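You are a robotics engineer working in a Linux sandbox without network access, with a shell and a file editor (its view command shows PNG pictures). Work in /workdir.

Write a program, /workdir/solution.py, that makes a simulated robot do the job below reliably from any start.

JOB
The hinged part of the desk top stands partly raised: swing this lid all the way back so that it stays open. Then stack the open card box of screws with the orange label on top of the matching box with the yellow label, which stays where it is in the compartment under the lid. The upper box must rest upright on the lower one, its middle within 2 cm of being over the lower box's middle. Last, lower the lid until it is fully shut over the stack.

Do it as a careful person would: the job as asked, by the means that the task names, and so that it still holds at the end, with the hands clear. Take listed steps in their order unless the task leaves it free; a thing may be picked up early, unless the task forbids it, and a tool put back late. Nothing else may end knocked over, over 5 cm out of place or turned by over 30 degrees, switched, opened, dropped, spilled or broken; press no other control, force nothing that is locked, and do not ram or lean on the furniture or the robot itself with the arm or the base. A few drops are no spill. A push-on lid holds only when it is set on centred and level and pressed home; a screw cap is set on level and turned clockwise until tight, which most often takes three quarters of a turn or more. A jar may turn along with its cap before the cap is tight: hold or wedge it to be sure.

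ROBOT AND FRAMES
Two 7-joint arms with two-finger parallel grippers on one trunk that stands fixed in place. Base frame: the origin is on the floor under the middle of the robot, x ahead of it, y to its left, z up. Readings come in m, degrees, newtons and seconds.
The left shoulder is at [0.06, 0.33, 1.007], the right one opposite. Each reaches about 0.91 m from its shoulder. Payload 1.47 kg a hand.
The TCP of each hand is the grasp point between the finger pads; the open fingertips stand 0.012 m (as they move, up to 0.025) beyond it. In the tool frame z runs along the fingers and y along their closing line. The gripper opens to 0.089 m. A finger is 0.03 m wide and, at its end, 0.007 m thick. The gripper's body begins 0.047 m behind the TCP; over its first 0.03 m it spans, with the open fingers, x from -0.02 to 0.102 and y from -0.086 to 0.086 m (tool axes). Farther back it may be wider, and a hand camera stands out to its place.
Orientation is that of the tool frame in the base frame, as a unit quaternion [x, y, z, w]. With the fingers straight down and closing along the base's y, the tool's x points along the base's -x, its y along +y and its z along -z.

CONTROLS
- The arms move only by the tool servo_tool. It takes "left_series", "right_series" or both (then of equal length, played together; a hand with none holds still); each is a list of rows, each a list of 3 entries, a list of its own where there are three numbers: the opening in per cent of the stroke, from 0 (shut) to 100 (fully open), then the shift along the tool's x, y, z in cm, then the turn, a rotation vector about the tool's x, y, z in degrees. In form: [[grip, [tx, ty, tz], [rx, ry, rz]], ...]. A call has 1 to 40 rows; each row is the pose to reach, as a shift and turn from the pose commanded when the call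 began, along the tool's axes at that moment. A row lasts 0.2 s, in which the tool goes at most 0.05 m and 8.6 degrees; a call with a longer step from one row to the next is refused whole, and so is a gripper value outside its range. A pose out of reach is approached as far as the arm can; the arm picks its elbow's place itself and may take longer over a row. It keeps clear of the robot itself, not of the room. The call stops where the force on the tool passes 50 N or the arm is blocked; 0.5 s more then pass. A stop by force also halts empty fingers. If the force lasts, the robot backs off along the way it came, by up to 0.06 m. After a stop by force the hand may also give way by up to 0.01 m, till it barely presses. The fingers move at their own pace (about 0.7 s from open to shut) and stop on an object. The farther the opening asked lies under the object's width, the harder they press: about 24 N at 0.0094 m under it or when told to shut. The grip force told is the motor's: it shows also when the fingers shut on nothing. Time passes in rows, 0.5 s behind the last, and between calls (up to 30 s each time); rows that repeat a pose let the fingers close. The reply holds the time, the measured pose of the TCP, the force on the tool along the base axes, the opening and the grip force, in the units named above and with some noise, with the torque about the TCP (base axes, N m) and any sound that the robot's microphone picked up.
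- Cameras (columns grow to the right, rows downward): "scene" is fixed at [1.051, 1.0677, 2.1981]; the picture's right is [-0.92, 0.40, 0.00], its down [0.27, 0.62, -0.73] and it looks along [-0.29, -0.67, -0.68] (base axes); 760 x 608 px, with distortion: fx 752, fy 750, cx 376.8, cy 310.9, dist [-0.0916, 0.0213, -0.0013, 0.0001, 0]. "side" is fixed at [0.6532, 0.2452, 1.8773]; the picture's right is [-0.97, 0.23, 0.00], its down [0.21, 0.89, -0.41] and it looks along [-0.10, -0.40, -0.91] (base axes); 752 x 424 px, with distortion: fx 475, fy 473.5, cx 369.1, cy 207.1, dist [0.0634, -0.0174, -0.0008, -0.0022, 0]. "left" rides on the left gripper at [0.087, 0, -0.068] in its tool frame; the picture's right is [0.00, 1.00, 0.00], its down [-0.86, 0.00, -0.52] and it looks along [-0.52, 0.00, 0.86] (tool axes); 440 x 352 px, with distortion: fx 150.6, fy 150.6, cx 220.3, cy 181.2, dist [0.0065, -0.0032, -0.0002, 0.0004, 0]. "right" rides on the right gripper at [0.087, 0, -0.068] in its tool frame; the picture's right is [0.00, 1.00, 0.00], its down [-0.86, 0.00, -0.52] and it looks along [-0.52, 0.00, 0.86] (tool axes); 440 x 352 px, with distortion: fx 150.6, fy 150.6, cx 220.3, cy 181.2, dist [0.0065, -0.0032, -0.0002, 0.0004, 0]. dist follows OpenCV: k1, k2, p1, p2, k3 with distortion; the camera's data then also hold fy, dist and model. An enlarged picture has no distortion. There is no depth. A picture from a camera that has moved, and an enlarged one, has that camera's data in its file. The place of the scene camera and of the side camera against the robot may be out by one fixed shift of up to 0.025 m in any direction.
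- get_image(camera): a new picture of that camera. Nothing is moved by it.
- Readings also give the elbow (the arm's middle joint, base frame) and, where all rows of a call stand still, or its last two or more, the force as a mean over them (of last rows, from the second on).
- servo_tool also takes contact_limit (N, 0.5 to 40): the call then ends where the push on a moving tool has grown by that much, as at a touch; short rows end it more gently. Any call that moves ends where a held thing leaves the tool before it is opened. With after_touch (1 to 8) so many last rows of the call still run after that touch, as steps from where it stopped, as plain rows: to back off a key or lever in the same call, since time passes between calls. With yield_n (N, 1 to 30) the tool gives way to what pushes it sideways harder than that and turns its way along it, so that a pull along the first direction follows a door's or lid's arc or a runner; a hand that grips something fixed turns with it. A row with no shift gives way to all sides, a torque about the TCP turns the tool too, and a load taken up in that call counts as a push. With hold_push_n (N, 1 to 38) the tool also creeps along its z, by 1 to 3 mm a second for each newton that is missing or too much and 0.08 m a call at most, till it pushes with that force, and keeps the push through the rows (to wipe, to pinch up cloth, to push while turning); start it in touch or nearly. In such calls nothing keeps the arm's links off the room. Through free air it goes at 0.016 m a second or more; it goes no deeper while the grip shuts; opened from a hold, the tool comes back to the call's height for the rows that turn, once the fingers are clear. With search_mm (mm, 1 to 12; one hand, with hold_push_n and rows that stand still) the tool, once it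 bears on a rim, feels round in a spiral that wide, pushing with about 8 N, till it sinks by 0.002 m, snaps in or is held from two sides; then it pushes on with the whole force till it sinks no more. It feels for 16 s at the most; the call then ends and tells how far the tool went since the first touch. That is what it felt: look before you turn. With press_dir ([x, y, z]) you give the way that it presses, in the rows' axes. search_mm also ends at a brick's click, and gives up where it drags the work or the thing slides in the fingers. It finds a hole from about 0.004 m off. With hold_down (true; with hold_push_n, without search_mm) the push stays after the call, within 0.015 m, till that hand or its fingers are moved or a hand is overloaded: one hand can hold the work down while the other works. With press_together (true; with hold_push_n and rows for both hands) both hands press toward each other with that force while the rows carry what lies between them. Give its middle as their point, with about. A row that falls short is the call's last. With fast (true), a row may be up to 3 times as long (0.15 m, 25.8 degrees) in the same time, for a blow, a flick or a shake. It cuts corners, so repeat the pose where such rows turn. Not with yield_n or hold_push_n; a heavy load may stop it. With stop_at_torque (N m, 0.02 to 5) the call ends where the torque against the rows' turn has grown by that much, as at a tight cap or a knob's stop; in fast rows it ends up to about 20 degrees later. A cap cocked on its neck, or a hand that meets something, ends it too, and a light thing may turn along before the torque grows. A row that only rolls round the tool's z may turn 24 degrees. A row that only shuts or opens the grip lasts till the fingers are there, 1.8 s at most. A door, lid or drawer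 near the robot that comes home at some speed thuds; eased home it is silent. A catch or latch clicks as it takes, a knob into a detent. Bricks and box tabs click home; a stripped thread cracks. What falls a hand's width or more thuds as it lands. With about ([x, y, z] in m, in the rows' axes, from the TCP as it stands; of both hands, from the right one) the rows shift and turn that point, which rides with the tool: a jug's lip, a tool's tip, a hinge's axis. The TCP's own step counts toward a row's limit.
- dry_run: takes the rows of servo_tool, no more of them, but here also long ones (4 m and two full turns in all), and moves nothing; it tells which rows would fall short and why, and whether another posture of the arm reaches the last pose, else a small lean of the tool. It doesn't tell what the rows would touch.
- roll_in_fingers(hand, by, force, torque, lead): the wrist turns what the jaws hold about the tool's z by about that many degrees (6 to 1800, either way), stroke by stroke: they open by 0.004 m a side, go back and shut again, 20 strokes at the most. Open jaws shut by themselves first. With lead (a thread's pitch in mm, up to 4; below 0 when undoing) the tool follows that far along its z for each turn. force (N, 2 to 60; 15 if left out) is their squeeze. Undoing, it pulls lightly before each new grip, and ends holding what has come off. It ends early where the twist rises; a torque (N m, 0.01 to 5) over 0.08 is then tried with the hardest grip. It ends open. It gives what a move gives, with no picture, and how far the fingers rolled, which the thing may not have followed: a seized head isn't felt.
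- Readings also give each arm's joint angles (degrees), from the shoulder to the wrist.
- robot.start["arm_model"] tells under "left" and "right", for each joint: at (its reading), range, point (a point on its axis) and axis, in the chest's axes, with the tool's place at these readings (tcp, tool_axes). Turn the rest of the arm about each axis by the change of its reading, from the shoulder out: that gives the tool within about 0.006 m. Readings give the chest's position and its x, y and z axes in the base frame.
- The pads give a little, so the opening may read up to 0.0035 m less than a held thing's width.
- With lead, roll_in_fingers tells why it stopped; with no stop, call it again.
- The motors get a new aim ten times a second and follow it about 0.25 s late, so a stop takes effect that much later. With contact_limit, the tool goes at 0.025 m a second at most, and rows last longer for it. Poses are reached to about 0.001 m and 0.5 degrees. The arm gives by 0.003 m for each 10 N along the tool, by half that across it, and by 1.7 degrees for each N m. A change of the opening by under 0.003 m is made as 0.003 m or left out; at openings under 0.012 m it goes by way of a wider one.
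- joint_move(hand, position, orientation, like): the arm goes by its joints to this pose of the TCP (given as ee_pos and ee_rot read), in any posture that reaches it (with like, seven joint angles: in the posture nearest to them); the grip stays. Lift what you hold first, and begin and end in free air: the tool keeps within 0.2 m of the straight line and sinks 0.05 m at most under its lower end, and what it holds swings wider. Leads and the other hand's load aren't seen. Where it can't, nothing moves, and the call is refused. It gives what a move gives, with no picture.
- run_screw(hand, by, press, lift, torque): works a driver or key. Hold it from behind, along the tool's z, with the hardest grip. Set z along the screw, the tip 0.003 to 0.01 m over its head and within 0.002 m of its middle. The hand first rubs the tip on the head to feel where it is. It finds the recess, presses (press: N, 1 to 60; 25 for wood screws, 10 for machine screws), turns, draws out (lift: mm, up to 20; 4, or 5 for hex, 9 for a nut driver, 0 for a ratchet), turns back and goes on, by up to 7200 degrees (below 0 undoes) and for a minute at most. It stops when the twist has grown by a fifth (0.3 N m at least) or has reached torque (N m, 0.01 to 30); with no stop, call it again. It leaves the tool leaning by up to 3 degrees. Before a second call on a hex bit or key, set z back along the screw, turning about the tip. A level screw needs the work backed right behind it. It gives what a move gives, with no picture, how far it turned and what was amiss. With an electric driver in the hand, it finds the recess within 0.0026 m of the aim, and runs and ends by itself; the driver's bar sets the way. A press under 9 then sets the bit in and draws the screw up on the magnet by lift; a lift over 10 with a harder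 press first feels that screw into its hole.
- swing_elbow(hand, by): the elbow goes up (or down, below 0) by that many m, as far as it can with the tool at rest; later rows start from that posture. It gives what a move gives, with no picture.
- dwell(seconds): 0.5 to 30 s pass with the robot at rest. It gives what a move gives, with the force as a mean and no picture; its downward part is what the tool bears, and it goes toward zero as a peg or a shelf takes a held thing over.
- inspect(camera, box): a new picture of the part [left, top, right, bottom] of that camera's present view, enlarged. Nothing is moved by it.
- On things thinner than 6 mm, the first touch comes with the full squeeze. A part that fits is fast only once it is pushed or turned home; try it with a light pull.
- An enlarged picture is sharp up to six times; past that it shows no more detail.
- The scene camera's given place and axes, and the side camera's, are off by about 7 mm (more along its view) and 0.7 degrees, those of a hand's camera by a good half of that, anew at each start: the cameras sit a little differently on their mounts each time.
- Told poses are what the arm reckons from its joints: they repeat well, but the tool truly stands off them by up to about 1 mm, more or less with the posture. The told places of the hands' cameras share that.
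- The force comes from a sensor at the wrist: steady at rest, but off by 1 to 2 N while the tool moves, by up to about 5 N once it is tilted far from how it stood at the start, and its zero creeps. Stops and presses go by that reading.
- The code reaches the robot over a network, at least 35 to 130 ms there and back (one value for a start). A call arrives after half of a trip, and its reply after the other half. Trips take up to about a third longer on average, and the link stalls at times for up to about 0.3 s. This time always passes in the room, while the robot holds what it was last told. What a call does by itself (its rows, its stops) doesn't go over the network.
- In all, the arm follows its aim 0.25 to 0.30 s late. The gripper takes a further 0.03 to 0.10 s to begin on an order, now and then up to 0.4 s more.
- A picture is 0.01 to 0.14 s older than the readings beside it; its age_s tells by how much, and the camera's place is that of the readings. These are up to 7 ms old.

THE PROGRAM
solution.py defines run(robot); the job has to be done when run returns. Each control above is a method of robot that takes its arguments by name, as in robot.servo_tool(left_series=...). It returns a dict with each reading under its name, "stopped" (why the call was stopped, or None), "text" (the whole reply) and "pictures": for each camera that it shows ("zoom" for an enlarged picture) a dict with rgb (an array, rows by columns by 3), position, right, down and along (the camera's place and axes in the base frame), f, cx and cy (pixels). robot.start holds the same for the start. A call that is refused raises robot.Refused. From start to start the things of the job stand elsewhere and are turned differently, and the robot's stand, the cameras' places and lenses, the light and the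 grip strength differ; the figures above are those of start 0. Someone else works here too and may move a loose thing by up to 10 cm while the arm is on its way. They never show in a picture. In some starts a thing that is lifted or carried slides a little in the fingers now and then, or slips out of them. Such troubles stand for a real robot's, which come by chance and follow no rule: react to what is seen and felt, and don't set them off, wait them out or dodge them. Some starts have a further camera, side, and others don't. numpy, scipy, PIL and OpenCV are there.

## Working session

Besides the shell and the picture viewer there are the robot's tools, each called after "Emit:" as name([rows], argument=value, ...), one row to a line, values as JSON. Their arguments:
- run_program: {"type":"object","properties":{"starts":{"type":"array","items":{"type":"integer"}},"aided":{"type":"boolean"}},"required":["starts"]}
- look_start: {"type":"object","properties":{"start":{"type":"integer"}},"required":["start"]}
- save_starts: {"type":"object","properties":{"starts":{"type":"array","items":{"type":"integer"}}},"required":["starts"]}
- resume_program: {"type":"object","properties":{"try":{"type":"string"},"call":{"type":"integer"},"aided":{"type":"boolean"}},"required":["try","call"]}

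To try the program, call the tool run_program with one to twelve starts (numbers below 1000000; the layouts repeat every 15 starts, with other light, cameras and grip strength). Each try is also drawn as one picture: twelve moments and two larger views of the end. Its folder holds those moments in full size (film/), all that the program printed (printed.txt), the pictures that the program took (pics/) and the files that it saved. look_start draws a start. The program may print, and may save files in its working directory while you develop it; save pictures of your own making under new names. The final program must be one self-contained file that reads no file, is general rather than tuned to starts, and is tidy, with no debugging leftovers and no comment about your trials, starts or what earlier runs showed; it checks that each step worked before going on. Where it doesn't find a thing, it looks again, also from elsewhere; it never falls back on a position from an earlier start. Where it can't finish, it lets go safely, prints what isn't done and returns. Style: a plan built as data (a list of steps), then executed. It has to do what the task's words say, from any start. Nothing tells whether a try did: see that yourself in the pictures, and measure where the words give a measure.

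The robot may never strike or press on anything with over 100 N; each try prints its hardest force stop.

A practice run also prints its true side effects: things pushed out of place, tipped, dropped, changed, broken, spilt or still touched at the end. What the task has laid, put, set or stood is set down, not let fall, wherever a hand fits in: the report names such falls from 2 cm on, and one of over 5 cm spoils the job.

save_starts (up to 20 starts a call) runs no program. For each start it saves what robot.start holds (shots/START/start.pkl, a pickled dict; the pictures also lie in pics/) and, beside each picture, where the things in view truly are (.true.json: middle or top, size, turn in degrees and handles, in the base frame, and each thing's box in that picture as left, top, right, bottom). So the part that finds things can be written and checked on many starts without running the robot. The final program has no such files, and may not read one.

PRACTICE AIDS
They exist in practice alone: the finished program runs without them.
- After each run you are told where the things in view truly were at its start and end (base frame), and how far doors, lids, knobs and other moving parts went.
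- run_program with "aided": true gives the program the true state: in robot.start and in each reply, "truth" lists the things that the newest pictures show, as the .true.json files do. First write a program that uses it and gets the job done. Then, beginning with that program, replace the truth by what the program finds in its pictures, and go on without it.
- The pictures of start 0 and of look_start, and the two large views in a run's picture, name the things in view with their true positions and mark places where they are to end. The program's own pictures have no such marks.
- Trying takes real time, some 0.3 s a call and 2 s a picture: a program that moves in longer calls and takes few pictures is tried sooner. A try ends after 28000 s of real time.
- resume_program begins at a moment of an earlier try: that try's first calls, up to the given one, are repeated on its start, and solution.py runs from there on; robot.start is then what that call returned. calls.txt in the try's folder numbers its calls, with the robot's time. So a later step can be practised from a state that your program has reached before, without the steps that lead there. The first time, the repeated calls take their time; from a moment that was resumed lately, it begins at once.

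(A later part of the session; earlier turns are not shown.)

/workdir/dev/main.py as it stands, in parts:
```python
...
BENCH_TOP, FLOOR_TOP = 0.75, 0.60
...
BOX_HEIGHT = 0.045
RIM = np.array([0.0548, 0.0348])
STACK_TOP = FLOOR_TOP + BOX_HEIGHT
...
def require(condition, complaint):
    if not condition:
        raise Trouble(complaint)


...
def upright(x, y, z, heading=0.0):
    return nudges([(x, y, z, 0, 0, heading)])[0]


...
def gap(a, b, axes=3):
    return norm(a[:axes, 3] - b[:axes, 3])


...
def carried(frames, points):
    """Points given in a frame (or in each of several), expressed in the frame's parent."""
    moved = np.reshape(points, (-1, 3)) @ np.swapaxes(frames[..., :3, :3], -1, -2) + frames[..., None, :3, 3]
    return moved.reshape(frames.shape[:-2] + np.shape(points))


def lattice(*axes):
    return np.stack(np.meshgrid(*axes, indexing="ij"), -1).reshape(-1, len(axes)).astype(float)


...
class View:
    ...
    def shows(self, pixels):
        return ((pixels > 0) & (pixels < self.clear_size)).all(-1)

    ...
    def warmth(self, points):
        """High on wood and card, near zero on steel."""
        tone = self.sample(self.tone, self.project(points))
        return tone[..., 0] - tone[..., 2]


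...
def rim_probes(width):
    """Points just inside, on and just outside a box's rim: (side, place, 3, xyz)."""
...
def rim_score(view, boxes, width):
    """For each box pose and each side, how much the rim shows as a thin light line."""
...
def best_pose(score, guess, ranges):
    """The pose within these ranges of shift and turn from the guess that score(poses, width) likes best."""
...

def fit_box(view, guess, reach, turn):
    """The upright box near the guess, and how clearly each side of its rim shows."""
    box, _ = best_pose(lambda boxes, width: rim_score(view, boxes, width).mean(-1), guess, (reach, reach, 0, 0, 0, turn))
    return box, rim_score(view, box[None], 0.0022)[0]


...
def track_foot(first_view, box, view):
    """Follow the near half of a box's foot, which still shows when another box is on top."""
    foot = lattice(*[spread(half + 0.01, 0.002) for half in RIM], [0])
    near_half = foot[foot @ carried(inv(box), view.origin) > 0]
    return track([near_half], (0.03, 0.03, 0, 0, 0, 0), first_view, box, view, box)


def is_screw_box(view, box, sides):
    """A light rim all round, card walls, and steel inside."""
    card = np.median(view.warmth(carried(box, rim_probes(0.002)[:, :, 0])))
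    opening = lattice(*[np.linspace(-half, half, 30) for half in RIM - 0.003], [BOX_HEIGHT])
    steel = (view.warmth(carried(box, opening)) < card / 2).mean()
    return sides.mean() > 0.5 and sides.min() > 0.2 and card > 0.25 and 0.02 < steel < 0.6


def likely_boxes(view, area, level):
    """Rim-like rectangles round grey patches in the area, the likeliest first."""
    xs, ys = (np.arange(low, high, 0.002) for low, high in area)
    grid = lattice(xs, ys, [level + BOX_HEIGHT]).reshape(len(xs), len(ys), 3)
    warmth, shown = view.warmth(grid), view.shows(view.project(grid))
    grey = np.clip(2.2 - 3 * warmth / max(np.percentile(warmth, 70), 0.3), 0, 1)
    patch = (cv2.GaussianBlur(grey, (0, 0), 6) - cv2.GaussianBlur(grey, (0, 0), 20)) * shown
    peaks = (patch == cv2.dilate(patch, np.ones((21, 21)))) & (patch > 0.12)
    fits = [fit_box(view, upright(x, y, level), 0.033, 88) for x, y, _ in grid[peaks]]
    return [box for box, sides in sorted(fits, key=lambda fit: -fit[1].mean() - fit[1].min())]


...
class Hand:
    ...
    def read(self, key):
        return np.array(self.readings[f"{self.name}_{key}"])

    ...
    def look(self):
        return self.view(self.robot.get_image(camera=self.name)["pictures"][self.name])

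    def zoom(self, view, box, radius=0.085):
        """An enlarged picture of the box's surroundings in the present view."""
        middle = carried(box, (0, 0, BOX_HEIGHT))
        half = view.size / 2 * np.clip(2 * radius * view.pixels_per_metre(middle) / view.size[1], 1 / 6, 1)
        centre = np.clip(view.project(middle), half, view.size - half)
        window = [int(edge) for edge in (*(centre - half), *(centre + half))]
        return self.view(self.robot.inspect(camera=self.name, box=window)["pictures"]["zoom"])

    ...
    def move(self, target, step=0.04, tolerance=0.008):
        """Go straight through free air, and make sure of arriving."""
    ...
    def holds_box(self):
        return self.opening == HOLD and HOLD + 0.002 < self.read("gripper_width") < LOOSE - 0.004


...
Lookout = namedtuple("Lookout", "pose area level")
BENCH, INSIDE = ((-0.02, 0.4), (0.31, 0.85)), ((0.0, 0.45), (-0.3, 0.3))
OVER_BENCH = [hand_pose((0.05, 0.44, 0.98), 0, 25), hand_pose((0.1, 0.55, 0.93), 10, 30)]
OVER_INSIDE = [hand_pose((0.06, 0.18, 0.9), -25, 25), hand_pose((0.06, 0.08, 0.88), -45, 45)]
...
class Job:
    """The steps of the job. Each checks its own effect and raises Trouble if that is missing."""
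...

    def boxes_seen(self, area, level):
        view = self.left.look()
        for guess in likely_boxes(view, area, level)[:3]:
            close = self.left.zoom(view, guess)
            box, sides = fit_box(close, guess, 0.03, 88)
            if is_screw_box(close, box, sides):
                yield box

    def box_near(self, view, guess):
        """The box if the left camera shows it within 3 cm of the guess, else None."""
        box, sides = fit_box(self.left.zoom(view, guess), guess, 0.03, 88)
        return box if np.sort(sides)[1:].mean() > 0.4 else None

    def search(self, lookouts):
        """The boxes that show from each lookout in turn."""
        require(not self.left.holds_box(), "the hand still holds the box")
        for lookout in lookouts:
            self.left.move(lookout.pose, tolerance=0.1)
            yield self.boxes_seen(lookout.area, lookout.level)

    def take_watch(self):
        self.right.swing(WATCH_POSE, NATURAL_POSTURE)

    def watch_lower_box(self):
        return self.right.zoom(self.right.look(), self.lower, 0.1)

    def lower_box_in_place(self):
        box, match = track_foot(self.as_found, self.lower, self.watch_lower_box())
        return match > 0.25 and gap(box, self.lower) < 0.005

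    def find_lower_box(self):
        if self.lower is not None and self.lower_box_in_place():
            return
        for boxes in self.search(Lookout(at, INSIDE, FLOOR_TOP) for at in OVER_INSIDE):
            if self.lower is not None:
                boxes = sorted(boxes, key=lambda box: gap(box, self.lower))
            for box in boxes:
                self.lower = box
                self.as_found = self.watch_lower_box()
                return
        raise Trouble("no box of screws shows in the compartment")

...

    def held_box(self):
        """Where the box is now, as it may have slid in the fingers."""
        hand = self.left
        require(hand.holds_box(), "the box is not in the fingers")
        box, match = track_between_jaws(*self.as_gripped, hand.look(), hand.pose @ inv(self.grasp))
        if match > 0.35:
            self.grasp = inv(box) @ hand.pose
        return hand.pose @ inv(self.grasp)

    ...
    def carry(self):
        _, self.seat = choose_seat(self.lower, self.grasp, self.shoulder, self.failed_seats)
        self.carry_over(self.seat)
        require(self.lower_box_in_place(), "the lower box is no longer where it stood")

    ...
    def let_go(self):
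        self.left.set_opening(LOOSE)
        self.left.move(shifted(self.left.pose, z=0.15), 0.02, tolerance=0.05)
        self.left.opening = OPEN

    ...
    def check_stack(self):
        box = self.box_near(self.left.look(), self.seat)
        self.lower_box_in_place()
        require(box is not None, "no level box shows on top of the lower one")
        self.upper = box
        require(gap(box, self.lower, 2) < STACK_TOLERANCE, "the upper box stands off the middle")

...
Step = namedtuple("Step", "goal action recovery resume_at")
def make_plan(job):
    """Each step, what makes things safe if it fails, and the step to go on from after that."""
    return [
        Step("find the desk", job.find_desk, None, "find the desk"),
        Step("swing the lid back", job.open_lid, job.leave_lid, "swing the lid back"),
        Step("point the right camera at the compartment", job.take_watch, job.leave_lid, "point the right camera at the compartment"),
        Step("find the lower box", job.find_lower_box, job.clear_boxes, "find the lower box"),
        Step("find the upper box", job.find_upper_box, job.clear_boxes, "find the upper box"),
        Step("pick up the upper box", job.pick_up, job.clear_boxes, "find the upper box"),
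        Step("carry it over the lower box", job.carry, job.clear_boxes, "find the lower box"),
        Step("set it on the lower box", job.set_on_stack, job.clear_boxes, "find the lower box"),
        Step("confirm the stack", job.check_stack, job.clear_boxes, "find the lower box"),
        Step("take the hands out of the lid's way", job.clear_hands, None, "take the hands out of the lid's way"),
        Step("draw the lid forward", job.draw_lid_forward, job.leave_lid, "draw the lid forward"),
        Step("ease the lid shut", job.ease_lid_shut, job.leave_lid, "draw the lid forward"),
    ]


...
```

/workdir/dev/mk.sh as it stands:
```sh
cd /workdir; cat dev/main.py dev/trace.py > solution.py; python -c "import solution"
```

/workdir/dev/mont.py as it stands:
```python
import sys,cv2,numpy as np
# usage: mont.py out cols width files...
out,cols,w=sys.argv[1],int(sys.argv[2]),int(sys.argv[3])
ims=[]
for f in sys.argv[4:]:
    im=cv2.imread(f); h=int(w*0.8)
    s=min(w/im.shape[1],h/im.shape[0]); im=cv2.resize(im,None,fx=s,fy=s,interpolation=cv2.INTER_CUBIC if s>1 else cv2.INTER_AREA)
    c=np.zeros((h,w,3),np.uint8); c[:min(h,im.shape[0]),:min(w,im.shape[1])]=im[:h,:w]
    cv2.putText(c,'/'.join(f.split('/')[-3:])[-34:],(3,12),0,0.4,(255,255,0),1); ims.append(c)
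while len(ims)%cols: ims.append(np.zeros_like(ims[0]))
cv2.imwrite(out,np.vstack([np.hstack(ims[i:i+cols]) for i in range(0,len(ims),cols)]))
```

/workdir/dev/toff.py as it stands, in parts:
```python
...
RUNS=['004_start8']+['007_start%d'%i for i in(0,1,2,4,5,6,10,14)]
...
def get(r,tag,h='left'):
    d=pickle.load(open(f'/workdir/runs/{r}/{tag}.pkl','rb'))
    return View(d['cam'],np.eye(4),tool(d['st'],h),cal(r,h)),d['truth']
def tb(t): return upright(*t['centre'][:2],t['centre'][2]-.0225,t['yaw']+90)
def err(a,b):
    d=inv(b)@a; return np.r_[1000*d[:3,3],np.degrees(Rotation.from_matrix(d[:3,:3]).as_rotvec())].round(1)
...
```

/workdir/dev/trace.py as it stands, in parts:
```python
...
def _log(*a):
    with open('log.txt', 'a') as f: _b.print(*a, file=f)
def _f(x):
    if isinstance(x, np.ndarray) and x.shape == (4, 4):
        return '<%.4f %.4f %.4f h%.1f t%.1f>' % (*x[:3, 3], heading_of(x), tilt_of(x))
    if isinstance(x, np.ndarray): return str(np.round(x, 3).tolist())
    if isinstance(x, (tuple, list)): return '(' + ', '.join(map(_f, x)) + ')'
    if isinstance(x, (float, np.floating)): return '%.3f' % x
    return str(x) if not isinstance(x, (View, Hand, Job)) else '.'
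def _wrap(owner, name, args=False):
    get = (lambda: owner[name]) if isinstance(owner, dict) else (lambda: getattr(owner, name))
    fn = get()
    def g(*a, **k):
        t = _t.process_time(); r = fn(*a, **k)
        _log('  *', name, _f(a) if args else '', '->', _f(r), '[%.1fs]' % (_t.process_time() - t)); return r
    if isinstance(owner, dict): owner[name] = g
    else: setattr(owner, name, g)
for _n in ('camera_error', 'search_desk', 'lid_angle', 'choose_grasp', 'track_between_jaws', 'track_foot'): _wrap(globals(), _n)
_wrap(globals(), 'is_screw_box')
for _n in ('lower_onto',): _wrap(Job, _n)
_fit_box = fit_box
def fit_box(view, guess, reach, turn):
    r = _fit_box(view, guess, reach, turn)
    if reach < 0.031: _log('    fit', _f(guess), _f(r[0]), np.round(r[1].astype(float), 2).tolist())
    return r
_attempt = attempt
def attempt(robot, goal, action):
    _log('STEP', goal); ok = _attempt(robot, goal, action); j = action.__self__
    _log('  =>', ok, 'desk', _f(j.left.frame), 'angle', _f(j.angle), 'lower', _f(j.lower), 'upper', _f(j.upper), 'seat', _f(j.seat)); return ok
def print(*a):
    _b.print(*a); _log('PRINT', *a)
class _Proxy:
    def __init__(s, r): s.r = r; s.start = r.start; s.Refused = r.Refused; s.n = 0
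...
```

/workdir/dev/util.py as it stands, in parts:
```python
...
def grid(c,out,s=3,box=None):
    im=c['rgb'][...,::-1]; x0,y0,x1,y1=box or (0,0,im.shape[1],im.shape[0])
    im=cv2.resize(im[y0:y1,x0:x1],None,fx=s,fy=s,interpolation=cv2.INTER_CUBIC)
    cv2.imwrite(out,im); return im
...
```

```bash
cd /workdir && ls runs/010_start106/pics | grep zoom.png | head -8; f=($(ls runs/010_start106/pics/*zoom.png)); python dev/mont.py /tmp/m.png 3 500 ${f[2]} ${f[3]} ${f[4]} ${f[5]} ${f[6]} ${f[7]}; grep -h -B1 "is_screw_box" runs/010_*/log.txt | grep -v "^--" | paste - - | sed 's/.*t0.0> \[/[/; s/\* is_screw_box//; s/\[0.0s\]//' | grep True
```

```text
027_zoom.png
030_zoom.png
033_zoom.png
035_zoom.png
036_zoom.png
039_zoom.png
041_zoom.png
042_zoom.png
[0.71, 0.9, 0.77, 0.89]	    -> True 
[0.74, 0.85, 0.79, 0.87]	    -> True 
[0.66, 0.84, 0.69, 0.88]	    -> True 
[0.57, 0.51, 0.85, 0.75]	    -> True 
[0.79, 0.54, 0.99, 0.99]	    -> True 
[0.86, 0.87, 0.87, 0.65]	    -> True 
[0.85, 0.84, 0.98, 0.98]	    -> True 
[0.99, 0.85, 0.74, 0.87]	    -> True 
[0.91, 0.53, 0.95, 0.98]	    -> True 
[0.67, 0.67, 0.9, 0.89]	    -> True 
[0.73, 0.88, 0.94, 0.91]	    -> True 
[0.95, 0.34, 0.85, 0.89]	    -> True 
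[0.63, 0.79, 0.96, 0.91]	    -> True 
[0.86, 0.67, 0.96, 0.77]	    -> True 
[0.78, 0.46, 0.98, 0.81]	    -> True 
[1.0, 0.66, 0.64, 0.98]	    -> True 
[0.5, 0.73, 0.61, 0.82]	    -> True 
[0.47, 0.87, 0.75, 0.77]	    -> True 
```

View /tmp/m.png

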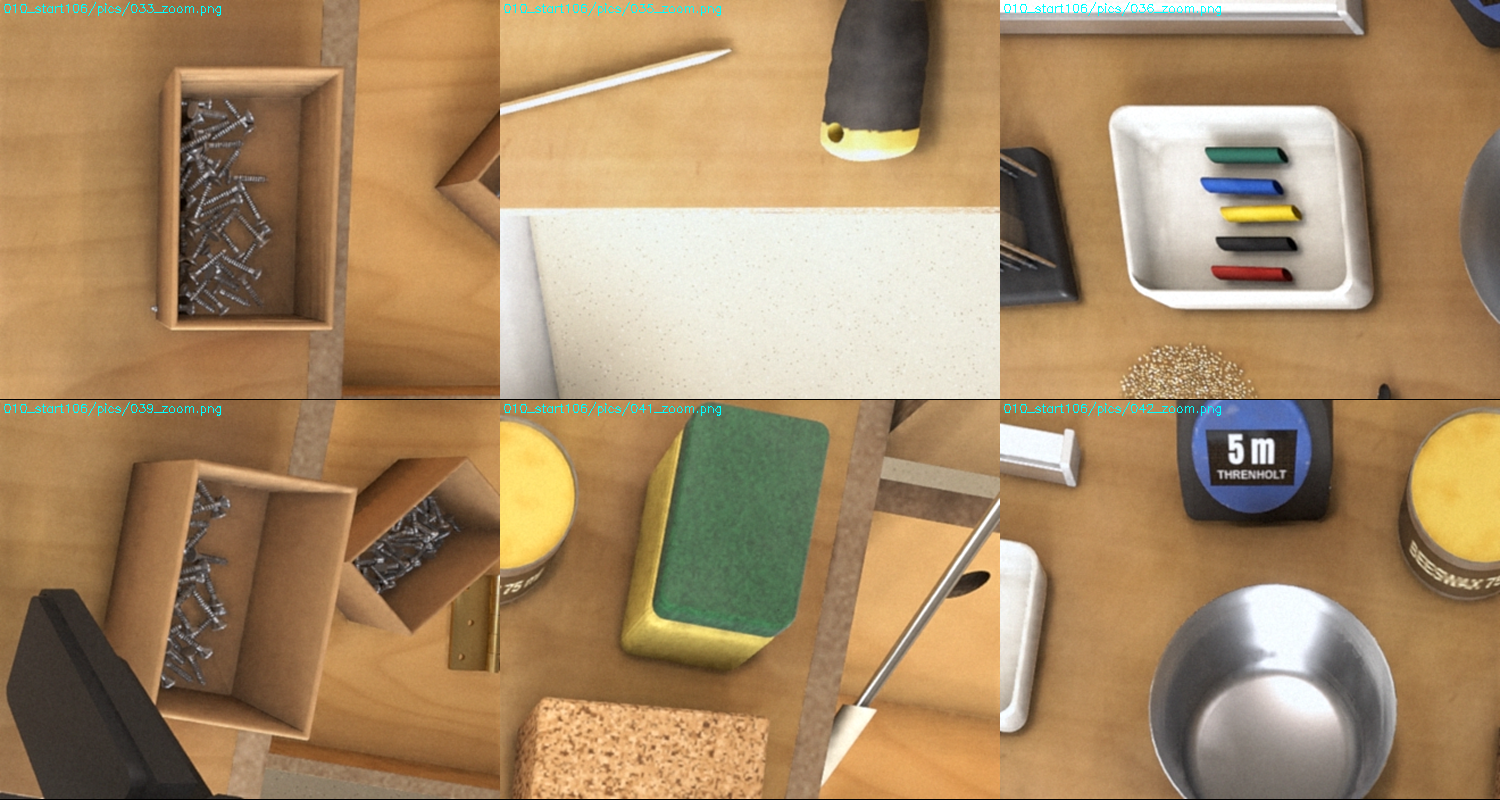

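```bash
cd /workdir/dev && cat ../runs/010_start106/pics/033_zoom.json | head -c 900; echo; cat > t3.py <<'E'
from toff import *
def fit2(view,guess,reach,turn):
    box,_=best_pose(lambda boxes,width: rim_score(view,boxes,width).mean(-1),guess,(reach,reach,0.001,0,0,turn))
    return box,rim_score(view,box[None],0.0022)[0]
for r in RUNS:
  for tag,name in(('bench2_zoom','box of hinge screws'),('hover0_zoom','box of hinge screws'),('comp2_zoom','box of wood screws'),('stack_zoom','box of hinge screws')):
    try: v,T=get(r,tag)
    except Exception as e: continue
    if name not in T: continue
    B=tb(T[name]); g=B@upright(.005,.004,0,3)
    b,s=fit_box(v,g,0.03,88); b2,s2=fit2(v,g,0.03,88)
    print(r[4:],tag[:6],err(b,B)[[0,1]],s.round(2),'|',err(b2,B)[:3],s2.round(2))
E
python t3.py
```

```text
{"position": [0.5997, 0.2681, 1.0781], "right": [-0.0004, -1.0, -0.0027], "down": [-0.9944, 0.0001, 0.1065], "along": [-0.1065, 0.0028, -0.9944], "f": 569.1, "cx": 55.5, "cy": 291.1, "age_s": 0.043}
start8 bench2 [0.9 3. ] [0.93 0.93 0.94 0.71] | [-0.2  2.2 -5.2] [0.99 0.96 0.99 0.85]
start8 hover0 [-0.2  2.2] [0.98 0.5  0.4  0.87] | [-0.5  2.2 -0.8] [0.99 0.49 0.42 0.88]
start8 comp2_ [-3.1  1.3] [0.62 0.84 0.7  0.87] | [-1.7  2.1 -8.2] [0.89 1.   0.85 0.97]
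start8 stack_ [0.2 1.5] [0.97 0.81 0.85 0.43] | [-1.7  2.1 -4.9] [0.97 0.81 0.85 0.69]
start0 bench2 [-2.2 -2.4] [0.81 0.69 0.96 0.92] | [-1.4 -2.7 -4.5] [0.9  0.99 0.99 0.98]
start0 hover0 [-0.3 -1.5] [0.39 0.67 0.25 0.86] | [ 0.1 -1.9 -3.4] [0.68 0.97 0.78 0.95]
start0 comp2_ [-0.3  4.1] [0.82 0.92 0.85 0.92] | [ 0.6  2.6 -6.4] [0.97 0.99 0.97 0.94]
start0 stack_ [-1.8 -1.6] [0.79 0.72 0.98 0.85] | [-1.9 -1.2 -3. ] [0.92 0.78 0.99 0.98]
start1 bench2 [-0.7 -1.6] [0.95 0.96 0.97 0.91] | [-0.3 -2.3 -3.4] [0.98 1.   1.   0.92]
start1 hover0 [ 1.1 -0.7] [1.   0.89 0.4  0.8 ] | [-0.4 -0.8 -2.2] [0.98 0.88 0.76 0.91]
start1 comp2_ [0.6 2.6] [0.95 0.92 0.93 0.91] | [-1.7  2.5 -7.1] [0.99 0.96 0.98 0.97]
start1 stack_ [-0.  -0.8] [1.   0.98 0.67 0.76] | [-1.1 -0.8 -3.8] [1.   0.99 0.88 0.87]
start2 bench2 [1.1 0.4] [0.93 0.78 0.89 0.92] | [ 1.   1.9 -4.5] [0.96 0.97 0.88 0.98]
start2 hover0 [0.6 1.9] [0.99 0.48 0.14 0.7 ] | [-0.5  1.1 -2.2] [0.99 0.46 0.54 0.69]
start2 comp2_ [-1.2  1.4] [0.95 0.95 0.99 0.99] | [-1.9 -0.1 -6. ] [1.   0.97 1.   1.  ]
start2 stack_ [1.1 0. ] [0.92 0.97 0.86 0.87] | [-0.8 -0.1 -4.5] [1.   0.99 0.96 1.  ]
start4 bench2 [-0.9  2.6] [0.88 0.72 0.85 0.97] | [-0.2  3.7 -4.1] [0.94 0.98 0.89 0.99]
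start4 hover0 [0.3 1.1] [0.85 0.62 0.67 0.57] | [-0.5  1.1 -3.4] [0.95 0.93 0.84 0.88]
start4 comp2_ [2.8 2.4] [0.71 0.91 0.94 0.93] | [ 3.7  0.9 -5.2] [0.87 0.99 1.   0.93]
start4 stack_ [0.2 1.9] [0.98 0.78 0.86 0.72] | [-0.5  1.8 -4.1] [0.98 0.85 0.95 0.87]
start5 bench2 [0.6 2.3] [0.92 0.85 0.94 0.95] | [ 0.2  3.  -6. ] [0.99 0.96 0.97 0.99]
start5 hover0 [-0.6  4.1] [0.88 0.54 0.48 0.77] | [-0.6  4.1  0.4] [0.89 0.7  0.4  0.72]
start5 comp2_ [ 0.5 -3. ] [0.91 0.91 0.98 0.9 ] | [ 0.1 -3.8 -4.5] [0.99 0.96 0.99 0.95]
start5 stack_ [1.3 2.3] [0.97 0.93 0.91 0.89] | [ 0.2  2.2 -3.8] [0.99 0.93 0.99 0.98]
start6 bench2 [ 0.4 -2.2] [0.92 0.93 0.98 0.95] | [ 0.1 -3.  -3. ] [0.95 0.94 1.   0.96]
start6 hover0 [ 0.8 -1.5] [0.74 0.14 0.28 0.82] | [-1.1 -2.  -3.4] [0.99 0.71 0.33 0.81]
start6 comp2_ [-2.9 -2.8] [0.62 0.71 0.95 0.97] | [-1.4 -2.3 -6.4] [0.76 0.96 0.97 0.99]
start6 stack_ [ 0.9 -3. ] [0.98 0.7  0.9  0.67] | [-0.7 -2.7 -3. ] [0.98 0.69 0.96 0.9 ]
start10 bench2 [-3.1  0.2] [0.98 0.44 0.78 0.85] | [-3.1  0.2  0.4] [0.98 0.5  0.76 0.82]
start10 hover0 [-1.6  0.7] [0.77 0.91 0.4  0.92] | [-1.6  0.7 -0.4] [0.74 0.92 0.43 0.92]
start10 comp2_ [3.6 2.8] [0.78 0.86 0.78 0.76] | [ 2.5  0.9 -6.4] [1.   0.96 0.96 0.81]
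start10 stack_ [-2.   0.6] [0.76 0.56 0.76 0.56] | [-0.1  1.1 -7.1] [0.75 0.43 0.93 0.85]
start14 bench2 [-1.7 -3.5] [0.87 0.5  0.87 0.91] | [-2.2 -1.3 -6. ] [0.98 0.99 0.9  0.99]
start14 hover0 [-0.3 -1.9] [0.84 0.48 0.5  0.61] | [-0.7 -1.9 -2.6] [0.91 0.82 0.82 0.85]
start14 comp2_ [2.5 1.2] [0.84 0.84 0.9  0.91] | [ 0.6  1.9 -4.9] [0.98 0.86 0.92 0.98]
start14 stack_ [-0.3 -2.7] [0.66 0.82 0.88 0.58] | [-1.  -2.7 -5.6] [0.98 0.96 0.96 0.87]
```

```bash
cd /workdir/dev && cat > t4.py <<'E'
from toff import *
import main
data=[]
for r in RUNS:
  for tag,name in(('bench2_zoom','box of hinge screws'),('hover0_zoom','box of hinge screws'),('comp2_zoom','box of wood screws'),('stack_zoom','box of hinge screws')):
    try: v,T=get(r,tag)
    except Exception as e: continue
    if name in T: data.append((v,tb(T[name])))
for a in (0.0532,0.0536,0.054,0.0544,0.0548):
  for b in (0.0334,0.0338,0.0342,0.0348):
    main.RIM[:]=(a,b)
    S=np.array([fit_box(v,B@upright(.002,.001,0,1),0.006,4)[1] for v,B in data])
    print(a,b,S.mean(0).round(2),S.min(1).mean().round(2),np.sort(S.min(1))[:3].round(2))
E
python t4.py
```

```text
0.0532 0.0334 [0.8  0.66 0.84 0.86] 0.52 [-0.58 -0.53 -0.48]
0.0532 0.0338 [0.81 0.66 0.87 0.92] 0.54 [-0.58 -0.49 -0.49]
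0.0532 0.0342 [0.81 0.66 0.86 0.91] 0.54 [-0.58 -0.48 -0.47]
0.0532 0.0348 [0.8  0.65 0.77 0.8 ] 0.49 [-0.59 -0.48 -0.46]
0.0536 0.0334 [0.88 0.83 0.84 0.87] 0.69 [-0.26  0.12  0.15]
0.0536 0.0338 [0.87 0.83 0.87 0.92] 0.72 [-0.25  0.08  0.16]
0.0536 0.0342 [0.87 0.83 0.86 0.91] 0.73 [-0.2   0.19  0.19]
0.0536 0.0348 [0.87 0.81 0.77 0.8 ] 0.64 [-0.21  0.19  0.21]
0.054 0.0334 [0.93 0.83 0.84 0.87] 0.7 [-0.5   0.07  0.16]
0.054 0.0338 [0.93 0.83 0.87 0.92] 0.74 [-0.5   0.08  0.18]
0.054 0.0342 [0.93 0.83 0.86 0.91] 0.74 [-0.48  0.08  0.19]
0.054 0.0348 [0.93 0.82 0.77 0.81] 0.65 [-0.49  0.2   0.24]
0.0544 0.0334 [0.92 0.83 0.84 0.87] 0.71 [0.01 0.04 0.08]
0.0544 0.0338 [0.92 0.83 0.87 0.92] 0.74 [0.01 0.02 0.06]
0.0544 0.0342 [0.92 0.83 0.87 0.91] 0.75 [-0.05  0.06  0.35]
0.0544 0.0348 [0.91 0.83 0.78 0.8 ] 0.66 [-0.01  0.04  0.29]
0.0548 0.0334 [0.85 0.78 0.84 0.87] 0.68 [0.1  0.22 0.32]
0.0548 0.0338 [0.87 0.76 0.87 0.92] 0.69 [-0.11  0.19  0.23]
0.0548 0.0342 [0.85 0.78 0.87 0.91] 0.7 [0.23 0.35 0.37]
0.0548 0.0348 [0.84 0.77 0.76 0.81] 0.65 [0.24 0.25 0.31]
```

```bash
cd /workdir && python - <<'E'
s=open('dev/main.py').read()
s=s.replace("RIM = np.array([0.0548, 0.0348])","RIM = np.array([0.0543, 0.034])")
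s=s.replace('''    """The upright box near the guess, and how clearly each side of its rim shows."""
    box, _ = best_pose(lambda boxes, width: rim_score(view, boxes, width).mean(-1), guess, (reach, reach, 0, 0, 0, turn))
    return box, rim_score(view, box[None], 0.0022)[0]
''','''    """The upright box near the guess, and how clearly three sides of its rim show."""
    box, _ = best_pose(lambda boxes, width: rim_score(view, boxes, width).mean(-1), guess, (0.033, 0.033, 0, 0, 0, 88))
    return box, np.sort(rim_score(view, box[None], 0.0022)[0])[1]
''').replace("def fit_box(view, guess, reach, turn):","def fit_box(view, guess):")
s=s.replace('''def is_screw_box(view, box, sides):
    """A light rim all round, card walls, and steel inside."""''','''def holds_screws(view, box):
    """Card walls, and steel inside."""''')
s=s.replace("return sides.mean() > 0.5 and sides.min() > 0.2 and card > 0.25 and 0.02 < steel < 0.6","return card > 0.25 and 0.02 < steel < 0.6")
s=s.replace('''    fits = [fit_box(view, upright(x, y, level), 0.033, 88) for x, y, _ in grid[peaks]]
    return [box for box, sides in sorted(fits, key=lambda fit: -fit[1].mean() - fit[1].min())]
''','''    fits = [fit_box(view, upright(x, y, level)) for x, y, _ in grid[peaks]]
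    return [box for box, _ in sorted(fits, key=lambda fit: -fit[1])]
''')
old=s[s.index('    def boxes_seen('):s.index('    def take_watch(')]
new='''    def box_near(self, view, guess):
        """The box of screws, if the left camera shows one within 3 cm of the guess."""
        close = self.left.zoom(view, guess)
        box, clarity = fit_box(close, guess)
        return box if clarity > 0.3 and holds_screws(close, box) else None

    def search(self, lookouts):
        """The boxes of screws that show from one lookout after the other."""
        require(not self.left.holds_box(), "the hand still holds the box")
        for lookout in lookouts:
            self.left.move(lookout.pose, tolerance=0.1)
            view = self.left.look()
            for guess in likely_boxes(view, lookout.area, lookout.level)[:3]:
                box = self.box_near(view, guess)
                if box is not None:
                    yield box

'''
s=s.replace(old,new)
old=s[s.index('    def lower_box_in_place('):s.index('    def held_box(')]
new='''    def lower_box_in_place(self, least_match):
        box, match = track_foot(self.as_found, self.lower, self.watch_lower_box())
        return match > least_match and gap(box, self.lower) < 0.007

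    def find_lower_box(self):
        known = self.lower is not None
        if known and self.lower_box_in_place(0.8):
            return
        boxes = self.search(Lookout(at, INSIDE, FLOOR_TOP) for at in OVER_INSIDE)
        box = min(boxes, key=lambda box: gap(box, self.lower), default=None) if known else next(boxes, None)
        if box is None:
            require(known and self.lower_box_in_place(0.3), "no box of screws shows in the compartment")
        else:
            self.lower = box
            self.as_found = self.watch_lower_box()

    def find_upper_box(self):
        lookouts = [Lookout(at, BENCH, BENCH_TOP) for at in OVER_BENCH]
        lookouts += [Lookout(at, INSIDE, level) for at in OVER_INSIDE for level in (STACK_TOP, FLOOR_TOP)]
        self.upper = next((box for box in self.search(lookouts) if gap(box, self.lower) > 0.04), None)
        require(self.upper is not None, "the box to be stacked does not show upright anywhere")

'''
s=s.replace(old,new)
s=s.replace('''require(self.lower_box_in_place(), "the lower box is no longer where it stood")''','''require(self.lower_box_in_place(0.55), "the lower box is no longer where it stood")''')
s=s.replace('''        self.lower_box_in_place()
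        self.let_go()
''','''        require(self.lower_box_in_place(0.25), "the lower box is no longer where it stood")
        self.let_go()
''')
s=s.replace('''        self.lower_box_in_place()
        require(box is not None, "no level''','''        require(box is not None, "no level''')
s=s.replace('''Step("confirm the stack", job.check_stack, job.clear_boxes, "find the lower box")''','''Step("confirm the stack", job.check_stack, job.clear_boxes, "find the upper box")''')
open('dev/main.py','w').write(s)
t=open('dev/trace.py').read()
a=t.index("_wrap(globals(), 'is_screw_box')"); b=t.index("_attempt = attempt")
t=t[:a]+'''for _n in ('lower_onto',): _wrap(Job, _n)
def _box_near(self, view, guess):
    close = self.left.zoom(view, guess)
    box, clarity = fit_box(close, guess)
    card = np.median(close.warmth(carried(box, rim_probes(0.002)[:, :, 0])))
    opening = lattice(*[np.linspace(-half, half, 30) for half in RIM - 0.003], [BOX_HEIGHT])
    steel = (close.warmth(carried(box, opening)) < card / 2).mean()
    ok = clarity > CLEAR_RIM and holds_screws(close, box)
    _log('    fit', _f(guess), _f(box), np.round(rim_score(close, box[None], 0.0022)[0].astype(float), 2).tolist(), 'card %.2f steel %.2f' % (card, steel), ok)
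    return box if ok else None
CLEAR_RIM = 0.3
Job.box_near = _box_near
'''+t[b:]
open('dev/trace.py','w').write(t)
E
sh dev/mk.sh; cd dev; cat > t5.py <<'E'
from toff import *
for r in RUNS:
  out=[]
  for tag,name in(('bench2_zoom','box of hinge screws'),('hover0_zoom','box of hinge screws'),('comp2_zoom','box of wood screws'),('stack_zoom','box of hinge screws')):
    v,T=get(r,tag); B=tb(T[name]); b,c=fit_box(v,B@upright(.005,.004,0,3))
    card = np.median(v.warmth(carried(b, rim_probes(0.002)[:, :, 0])))
    opening = lattice(*[np.linspace(-half, half, 30) for half in RIM - 0.003], [BOX_HEIGHT])
    steel = (v.warmth(carried(b, opening)) < card / 2).mean()
    out.append('%s e%.1f c%.2f k%.2f s%.2f'%(tag[:5],1000*gap(b,B),c,card,steel))
  print(r[4:],' | '.join(out))
E
python t5.py
```

```text
start8 bench e3.2 c0.96 k0.66 s0.30 | hover e1.9 c0.51 k0.60 s0.21 | comp2 e3.4 c0.87 k0.64 s0.30 | stack e1.9 c0.82 k0.66 s0.30
start0 bench e3.2 c0.97 k0.75 s0.21 | hover e1.9 c0.79 k0.74 s0.16 | comp2 e3.7 c0.97 k0.66 s0.14 | stack e2.2 c0.93 k0.73 s0.21
start1 bench e2.1 c0.98 k0.63 s0.32 | hover e1.0 c0.90 k0.62 s0.20 | comp2 e2.7 c0.98 k0.59 s0.30 | stack e0.8 c0.90 k0.71 s0.30
start2 bench e1.6 c0.94 k0.75 s0.29 | hover e1.3 c0.61 k0.70 s0.18 | comp2 e1.6 c0.99 k0.74 s0.25 | stack e1.1 c0.99 k0.78 s0.25
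start4 bench e3.0 c0.92 k0.79 s0.20 | hover e1.3 c0.89 k0.83 s0.12 | comp2 e3.3 c0.93 k0.83 s0.18 | stack e1.9 c0.87 k0.87 s0.16
start5 bench e2.3 c0.97 k0.67 s0.36 | hover e4.2 c0.80 k0.62 s0.22 | comp2 e3.0 c0.96 k0.60 s0.28 | stack e2.5 c0.98 k0.70 s0.30
start6 bench e2.7 c0.95 k0.78 s0.24 | hover e2.0 c0.69 k0.76 s0.19 | comp2 e4.0 c0.93 k0.71 s0.21 | stack e3.0 c0.88 k0.78 s0.25
start10 bench e3.1 c0.81 k0.69 s0.27 | hover e1.6 c0.68 k0.66 s0.18 | comp2 e4.3 c0.95 k0.66 s0.19 | stack e1.7 c0.73 k0.69 s0.25
start14 bench e3.4 c0.95 k0.81 s0.27 | hover e1.9 c0.86 k0.81 s0.16 | comp2 e2.7 c0.92 k0.81 s0.23 | stack e2.7 c0.94 k0.85 s0.18
```

Emit:
run_program(starts=[114,115,116,117,118,119,120,121,122,123])

```text
start 114: the program ran to its end; ended at 163 s after 81 calls; force stops 0; side effects: none; picture: runs/011_start114/film.png
truly, at the start (base frame, m): hinged desk lid middle [0.813, -0.28, 0.916], turned to 38.0 degrees (shut 0.0, open 80.0); box of hinge screws middle [0.633, 0.17, 0.772], turned -90.0 degrees; box of wood screws middle [0.613, -0.117, 0.622], turned -158.0 degrees
truly, at the end (base frame, m): hinged desk lid middle [0.75, -0.28, 0.729], turned to -0.0 degrees (shut 0.0, open 80.0); box of hinge screws middle [0.612, -0.118, 0.667], turned -111.0 degrees; box of wood screws middle [0.613, -0.117, 0.622], turned -158.0 degrees; pencil middle [0.67, 0.355, 0.754], turned 3.0 degrees; cross screwdriver middle [0.68, 0.44, 0.765], turned -10.0 degrees; steel dish middle [0.83, 0.3, 0.77], turned -90.0 degrees; wooden stick middle [0.61, 0.61, 0.752], turned -76.0 degrees; spare switch rocker middle [0.697, 0.596, 0.762], turned to -8.0 degrees (shut -8.0, open 8.0); spare rocker switch middle [0.706, 0.6, 0.76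], turned -65.0 degrees; wide heat-shrink sleeve middle [0.833, 0.483, 0.757], turned -92.0 degrees; wide heat-shrink sleeve middle [0.847, 0.479, 0.757], turned -90.0 degrees; sanding block middle [0.84, 0.13, 0.765], turned -85.0 degrees
truly, parts that move: hinged desk lid turns from 0 (shut) to 80 (open) degrees: 38 at the start, -0 to 80 on the way, -0 at the end; lid stay tube turns from -5 (shut) to 60 (open) degrees: 14.8 at the start, -0.1 to 14.8 on the way, -0.1 at the end; lid stay rod slides from -5 (shut) to 160 (open) mm: 119.4 at the start, -0.1 to 119.4 on the way, -0.1 at the end; spare switch rocker turns from -8 (shut) to 8 (open) degrees: -8 at the start, -8 to -8 on the way, -8 at the end
The boxes are stacked and the lid is shut.

start 115: the program ran to its end; ended at 162 s after 81 calls; force stops 0; side effects: none; picture: runs/011_start115/film.png
truly, at the start (base frame, m): hinged desk lid middle [0.863, -0.18, 0.916], turned to 38.0 degrees (shut 0.0, open 80.0); box of hinge screws middle [0.645, 0.236, 0.772], turned -90.0 degrees; box of wood screws middle [0.819, -0.033, 0.622], turned 24.0 degrees
truly, at the end (base frame, m): hinged desk lid middle [0.8, -0.18, 0.729], turned to -0.0 degrees (shut 0.0, open 80.0); box of hinge screws middle [0.819, -0.035, 0.667], turned -105.0 degrees; box of wood screws middle [0.819, -0.033, 0.622], turned 24.0 degrees; pencil middle [0.72, 0.455, 0.754], turned 3.0 degrees; cross screwdriver middle [0.73, 0.54, 0.765], turned -10.0 degrees; steel dish middle [0.88, 0.4, 0.77], turned -90.0 degrees; sanding block middle [0.89, 0.23, 0.765], turned -85.0 degrees
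truly, parts that move: hinged desk lid turns from 0 (shut) to 80 (open) degrees: 38 at the start, -0 to 80 on the way, -0 at the end; lid stay tube turns from -5 (shut) to 60 (open) degrees: 14.8 at the start, 14.8 to 14.8 on the way, 14.8 at the end; lid stay rod slides from -5 (shut) to 160 (open) mm: 119.4 at the start, 119.4 to 119.4 on the way, 119.4 at the end
The boxes are stacked and the lid is shut.

start 116: the program ran to its end; ended at 168 s after 81 calls; force stops 0; side effects: none; picture: runs/011_start116/film.png
truly, at the start (base frame, m): hinged desk lid middle [0.813, -0.23, 0.916], turned to 38.0 degrees (shut 0.0, open 80.0); box of hinge screws middle [0.693, 0.327, 0.772], turned -90.0 degrees; box of wood screws middle [0.632, -0.012, 0.622], turned 99.0 degrees
truly, at the end (base frame, m): hinged desk lid middle [0.75, -0.23, 0.729], turned to -0.0 degrees (shut 0.0, open 80.0); box of hinge screws middle [0.631, -0.013, 0.667], turned -25.0 degrees; box of wood screws middle [0.632, -0.012, 0.622], turned 99.0 degrees; pencil middle [0.67, 0.405, 0.754], turned 3.0 degrees; cross screwdriver middle [0.68, 0.49, 0.765], turned -10.0 degrees; steel dish middle [0.83, 0.35, 0.77], turned -90.0 degrees; wide heat-shrink sleeve middle [0.833, 0.533, 0.757], turned -92.0 degrees; wide heat-shrink sleeve middle [0.847, 0.529, 0.757], turned -90.0 degrees; sanding block middle [0.84, 0.18, 0.765], turned -85.0 degrees
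truly, parts that move: hinged desk lid turns from 0 (shut) to 80 (open) degrees: 38 at the start, -0 to 80 on the way, -0 at the end; lid stay tube turns from -5 (shut) to 60 (open) degrees: 14.8 at the start, -0.1 to 14.8 on the way, -0.1 at the end; lid stay rod slides from -5 (shut) to 160 (open) mm: 119.4 at the start, -0.1 to 119.4 on the way, -0.1 at the end
The boxes are stacked and the lid is shut.

start 117: the program ran to its end; ended at 153 s after 81 calls; force stops 0; side effects: none; picture: runs/011_start117/film.png
truly, at the start (base frame, m): hinged desk lid middle [0.763, -0.23, 0.916], turned to 38.0 degrees (shut 0.0, open 80.0); box of hinge screws middle [0.587, 0.269, 0.772], turned -90.0 degrees; box of wood screws middle [0.557, -0.034, 0.622], turned -162.0 degrees
truly, at the end (base frame, m): hinged desk lid middle [0.7, -0.23, 0.729], turned to -0.0 degrees (shut 0.0, open 80.0); box of hinge screws middle [0.557, -0.034, 0.667], turned -110.0 degrees; box of wood screws middle [0.557, -0.034, 0.622], turned -162.0 degrees; pencil middle [0.62, 0.405, 0.754], turned 3.0 degrees; cross screwdriver middle [0.63, 0.49, 0.765], turned -10.0 degrees; steel dish middle [0.78, 0.35, 0.77], turned -90.0 degrees; sanding block middle [0.79, 0.18, 0.765], turned -85.0 degrees
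truly, parts that move: hinged desk lid turns from 0 (shut) to 80 (open) degrees: 38 at the start, -0 to 80 on the way, -0 at the end; lid stay tube turns from -5 (shut) to 60 (open) degrees: 14.8 at the start, -0.1 to 14.8 on the way, -0.1 at the end; lid stay rod slides from -5 (shut) to 160 (open) mm: 119.4 at the start, -0.1 to 119.4 on the way, -0.1 at the end
The boxes are stacked and the lid is shut.

start 118: the program ran to its end; ended at 162 s after 83 calls; force stops 0; side effects: none; picture: runs/011_start118/film.png
truly, at the start (base frame, m): hinged desk lid middle [0.763, -0.18, 0.916], turned to 38.0 degrees (shut 0.0, open 80.0); box of hinge screws middle [0.546, 0.224, 0.772], turned -90.0 degrees; box of wood screws middle [0.604, -0.065, 0.622], turned 78.0 degrees
truly, at the end (base frame, m): hinged desk lid middle [0.7, -0.18, 0.729], turned to -0.0 degrees (shut 0.0, open 80.0); box of hinge screws middle [0.604, -0.063, 0.667], turned -135.0 degrees; box of wood screws middle [0.604, -0.065, 0.622], turned 78.0 degrees; pencil middle [0.62, 0.455, 0.754], turned 3.0 degrees; steel dish middle [0.78, 0.4, 0.77], turned -90.0 degrees; sanding block middle [0.79, 0.23, 0.765], turned -85.0 degrees
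truly, parts that move: hinged desk lid turns from 0 (shut) to 80 (open) degrees: 38 at the start, -0 to 80 on the way, -0 at the end; lid stay tube turns from -5 (shut) to 60 (open) degrees: 14.8 at the start, -0.1 to 14.8 on the way, -0.1 at the end; lid stay rod slides from -5 (shut) to 160 (open) mm: 119.4 at the start, -0.1 to 119.4 on the way, -0.1 at the end
The boxes are stacked and the lid is shut.

start 119: the program ran to its end; ended at 163 s after 81 calls; force stops 0; side effects: none; picture: runs/011_start119/film.png
truly, at the start (base frame, m): hinged desk lid middle [0.763, -0.28, 0.916], turned to 38.0 degrees (shut 0.0, open 80.0); box of hinge screws middle [0.575, 0.241, 0.772], turned -90.0 degrees; box of wood screws middle [0.698, -0.182, 0.622], turned 75.0 degrees
truly, at the end (base frame, m): hinged desk lid middle [0.7, -0.28, 0.729], turned to -0.0 degrees (shut 0.0, open 80.0); box of hinge screws middle [0.698, -0.184, 0.667], turned -135.0 degrees; box of wood screws middle [0.698, -0.182, 0.622], turned 75.0 degrees; pencil middle [0.62, 0.355, 0.754], turned 3.0 degrees; cross screwdriver middle [0.63, 0.44, 0.765], turned -10.0 degrees; steel dish middle [0.78, 0.3, 0.77], turned -90.0 degrees; sanding block middle [0.79, 0.13, 0.765], turned -85.0 degrees
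truly, parts that move: hinged desk lid turns from 0 (shut) to 80 (open) degrees: 38 at the start, -0 to 80 on the way, -0 at the end; lid stay tube turns from -5 (shut) to 60 (open) degrees: 14.4 at the start, -0.1 to 14.8 on the way, -0.1 at the end; lid stay rod slides from -5 (shut) to 160 (open) mm: 45 at the start, -0.1 to 119.4 on the way, -0.1 at the end
The boxes are stacked and the lid is shut.

start 120: the program ran to its end; ended at 160 s after 81 calls; force stops 0; side effects: none; picture: runs/011_start120/film.png
truly, at the start (base frame, m): hinged desk lid middle [0.863, -0.28, 0.916], turned to 38.0 degrees (shut 0.0, open 80.0); box of hinge screws middle [0.737, 0.116, 0.772], turned -90.0 degrees; box of wood screws middle [0.732, -0.054, 0.622], turned 40.0 degrees
truly, at the end (base frame, m): hinged desk lid middle [0.8, -0.28, 0.729], turned to -0.0 degrees (shut 0.0, open 80.0); box of hinge screws middle [0.733, -0.054, 0.667], turned -65.0 degrees; box of wood screws middle [0.732, -0.054, 0.622], turned 40.0 degrees; pencil middle [0.72, 0.355, 0.754], turned 3.0 degrees; steel dish middle [0.88, 0.3, 0.77], turned -90.0 degrees; sanding block middle [0.89, 0.13, 0.765], turned -85.0 degrees
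truly, parts that move: hinged desk lid turns from 0 (shut) to 80 (open) degrees: 38 at the start, -0 to 80 on the way, -0 at the end; lid stay tube turns from -5 (shut) to 60 (open) degrees: 14.8 at the start, -0.1 to 14.8 on the way, -0.1 at the end; lid stay rod slides from -5 (shut) to 160 (open) mm: 119.4 at the start, -0.1 to 119.4 on the way, -0.1 at the end
The boxes are stacked and the lid is shut.

start 121: the program ran to its end; ended at 158 s after 83 calls; force stops 0; side effects: none; picture: runs/011_start121/film.png
truly, at the start (base frame, m): hinged desk lid middle [0.763, -0.18, 0.916], turned to 38.0 degrees (shut 0.0, open 80.0); box of hinge screws middle [0.622, 0.183, 0.772], turned -90.0 degrees; box of wood screws middle [0.669, -0.067, 0.622], turned 51.0 degrees
truly, at the end (base frame, m): hinged desk lid middle [0.7, -0.18, 0.729], turned to -0.0 degrees (shut 0.0, open 80.0); box of hinge screws middle [0.667, -0.066, 0.667], turned -100.0 degrees; box of wood screws middle [0.669, -0.067, 0.622], turned 51.0 degrees; pencil middle [0.62, 0.455, 0.754], turned 3.0 degrees; steel dish middle [0.78, 0.4, 0.77], turned -90.0 degrees; sanding block middle [0.79, 0.23, 0.765], turned -85.0 degrees
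truly, parts that move: hinged desk lid turns from 0 (shut) to 80 (open) degrees: 38 at the start, -0 to 80 on the way, -0 at the end; lid stay tube turns from -5 (shut) to 60 (open) degrees: 14.8 at the start, -0.1 to 14.8 on the way, -0.1 at the end; lid stay rod slides from -5 (shut) to 160 (open) mm: 119.4 at the start, -0.1 to 119.4 on the way, -0.1 at the end
The boxes are stacked and the lid is shut.

start 122: the program ran to its end; ended at 163 s after 83 calls; force stops 0; side effects: none; picture: runs/011_start122/film.png
truly, at the start (base frame, m): hinged desk lid middle [0.813, -0.23, 0.916], turned to 38.0 degrees (shut 0.0, open 80.0); box of hinge screws middle [0.637, 0.26, 0.772], turned -90.0 degrees; box of wood screws middle [0.618, -0.015, 0.622], turned 139.0 degrees
truly, at the end (base frame, m): hinged desk lid middle [0.75, -0.23, 0.729], turned to -0.0 degrees (shut 0.0, open 80.0); box of hinge screws middle [0.62, -0.016, 0.667], turned -180.0 degrees; box of wood screws middle [0.618, -0.015, 0.622], turned 139.0 degrees; pencil middle [0.67, 0.405, 0.754], turned 3.0 degrees; steel dish middle [0.83, 0.35, 0.77], turned -90.0 degrees; sanding block middle [0.84, 0.18, 0.765], turned -85.0 degrees
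truly, parts that move: hinged desk lid turns from 0 (shut) to 80 (open) degrees: 38 at the start, -0 to 80 on the way, -0 at the end; lid stay tube turns from -5 (shut) to 60 (open) degrees: 14.8 at the start, -0.1 to 14.8 on the way, -0.1 at the end; lid stay rod slides from -5 (shut) to 160 (open) mm: 119.4 at the start, -0.1 to 119.4 on the way, -0.1 at the end
The boxes are stacked and the lid is shut.

start 123: the program ran to its end; ended at 165 s after 83 calls; force stops 0; side effects: none; picture: runs/011_start123/film.png
truly, at the start (base frame, m): hinged desk lid middle [0.813, -0.23, 0.916], turned to 38.0 degrees (shut 0.0, open 80.0); box of hinge screws middle [0.609, 0.188, 0.772], turned -90.0 degrees; box of wood screws middle [0.669, -0.127, 0.622], turned -61.0 degrees
truly, at the end (base frame, m): hinged desk lid middle [0.75, -0.23, 0.729], turned to -0.0 degrees (shut 0.0, open 80.0); box of hinge screws middle [0.667, -0.124, 0.667], turned -110.0 degrees; box of wood screws middle [0.669, -0.127, 0.622], turned -61.0 degrees; pencil middle [0.67, 0.405, 0.754], turned 3.0 degrees; cross screwdriver middle [0.68, 0.49, 0.765], turned -10.0 degrees; steel dish middle [0.83, 0.35, 0.77], turned -90.0 degrees; wooden stick middle [0.61, 0.66, 0.752], turned -76.0 degrees; sanding block middle [0.84, 0.18, 0.765], turned -85.0 degrees
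truly, parts that move: hinged desk lid turns from 0 (shut) to 80 (open) degrees: 38 at the start, -0 to 80 on the way, -0 at the end; lid stay tube turns from -5 (shut) to 60 (open) degrees: 14.8 at the start, -0.1 to 14.8 on the way, -0.1 at the end; lid stay rod slides from -5 (shut) to 160 (open) mm: 119.4 at the start, -0.1 to 119.4 on the way, -0.1 at the end
The boxes are stacked and the lid is shut.
```

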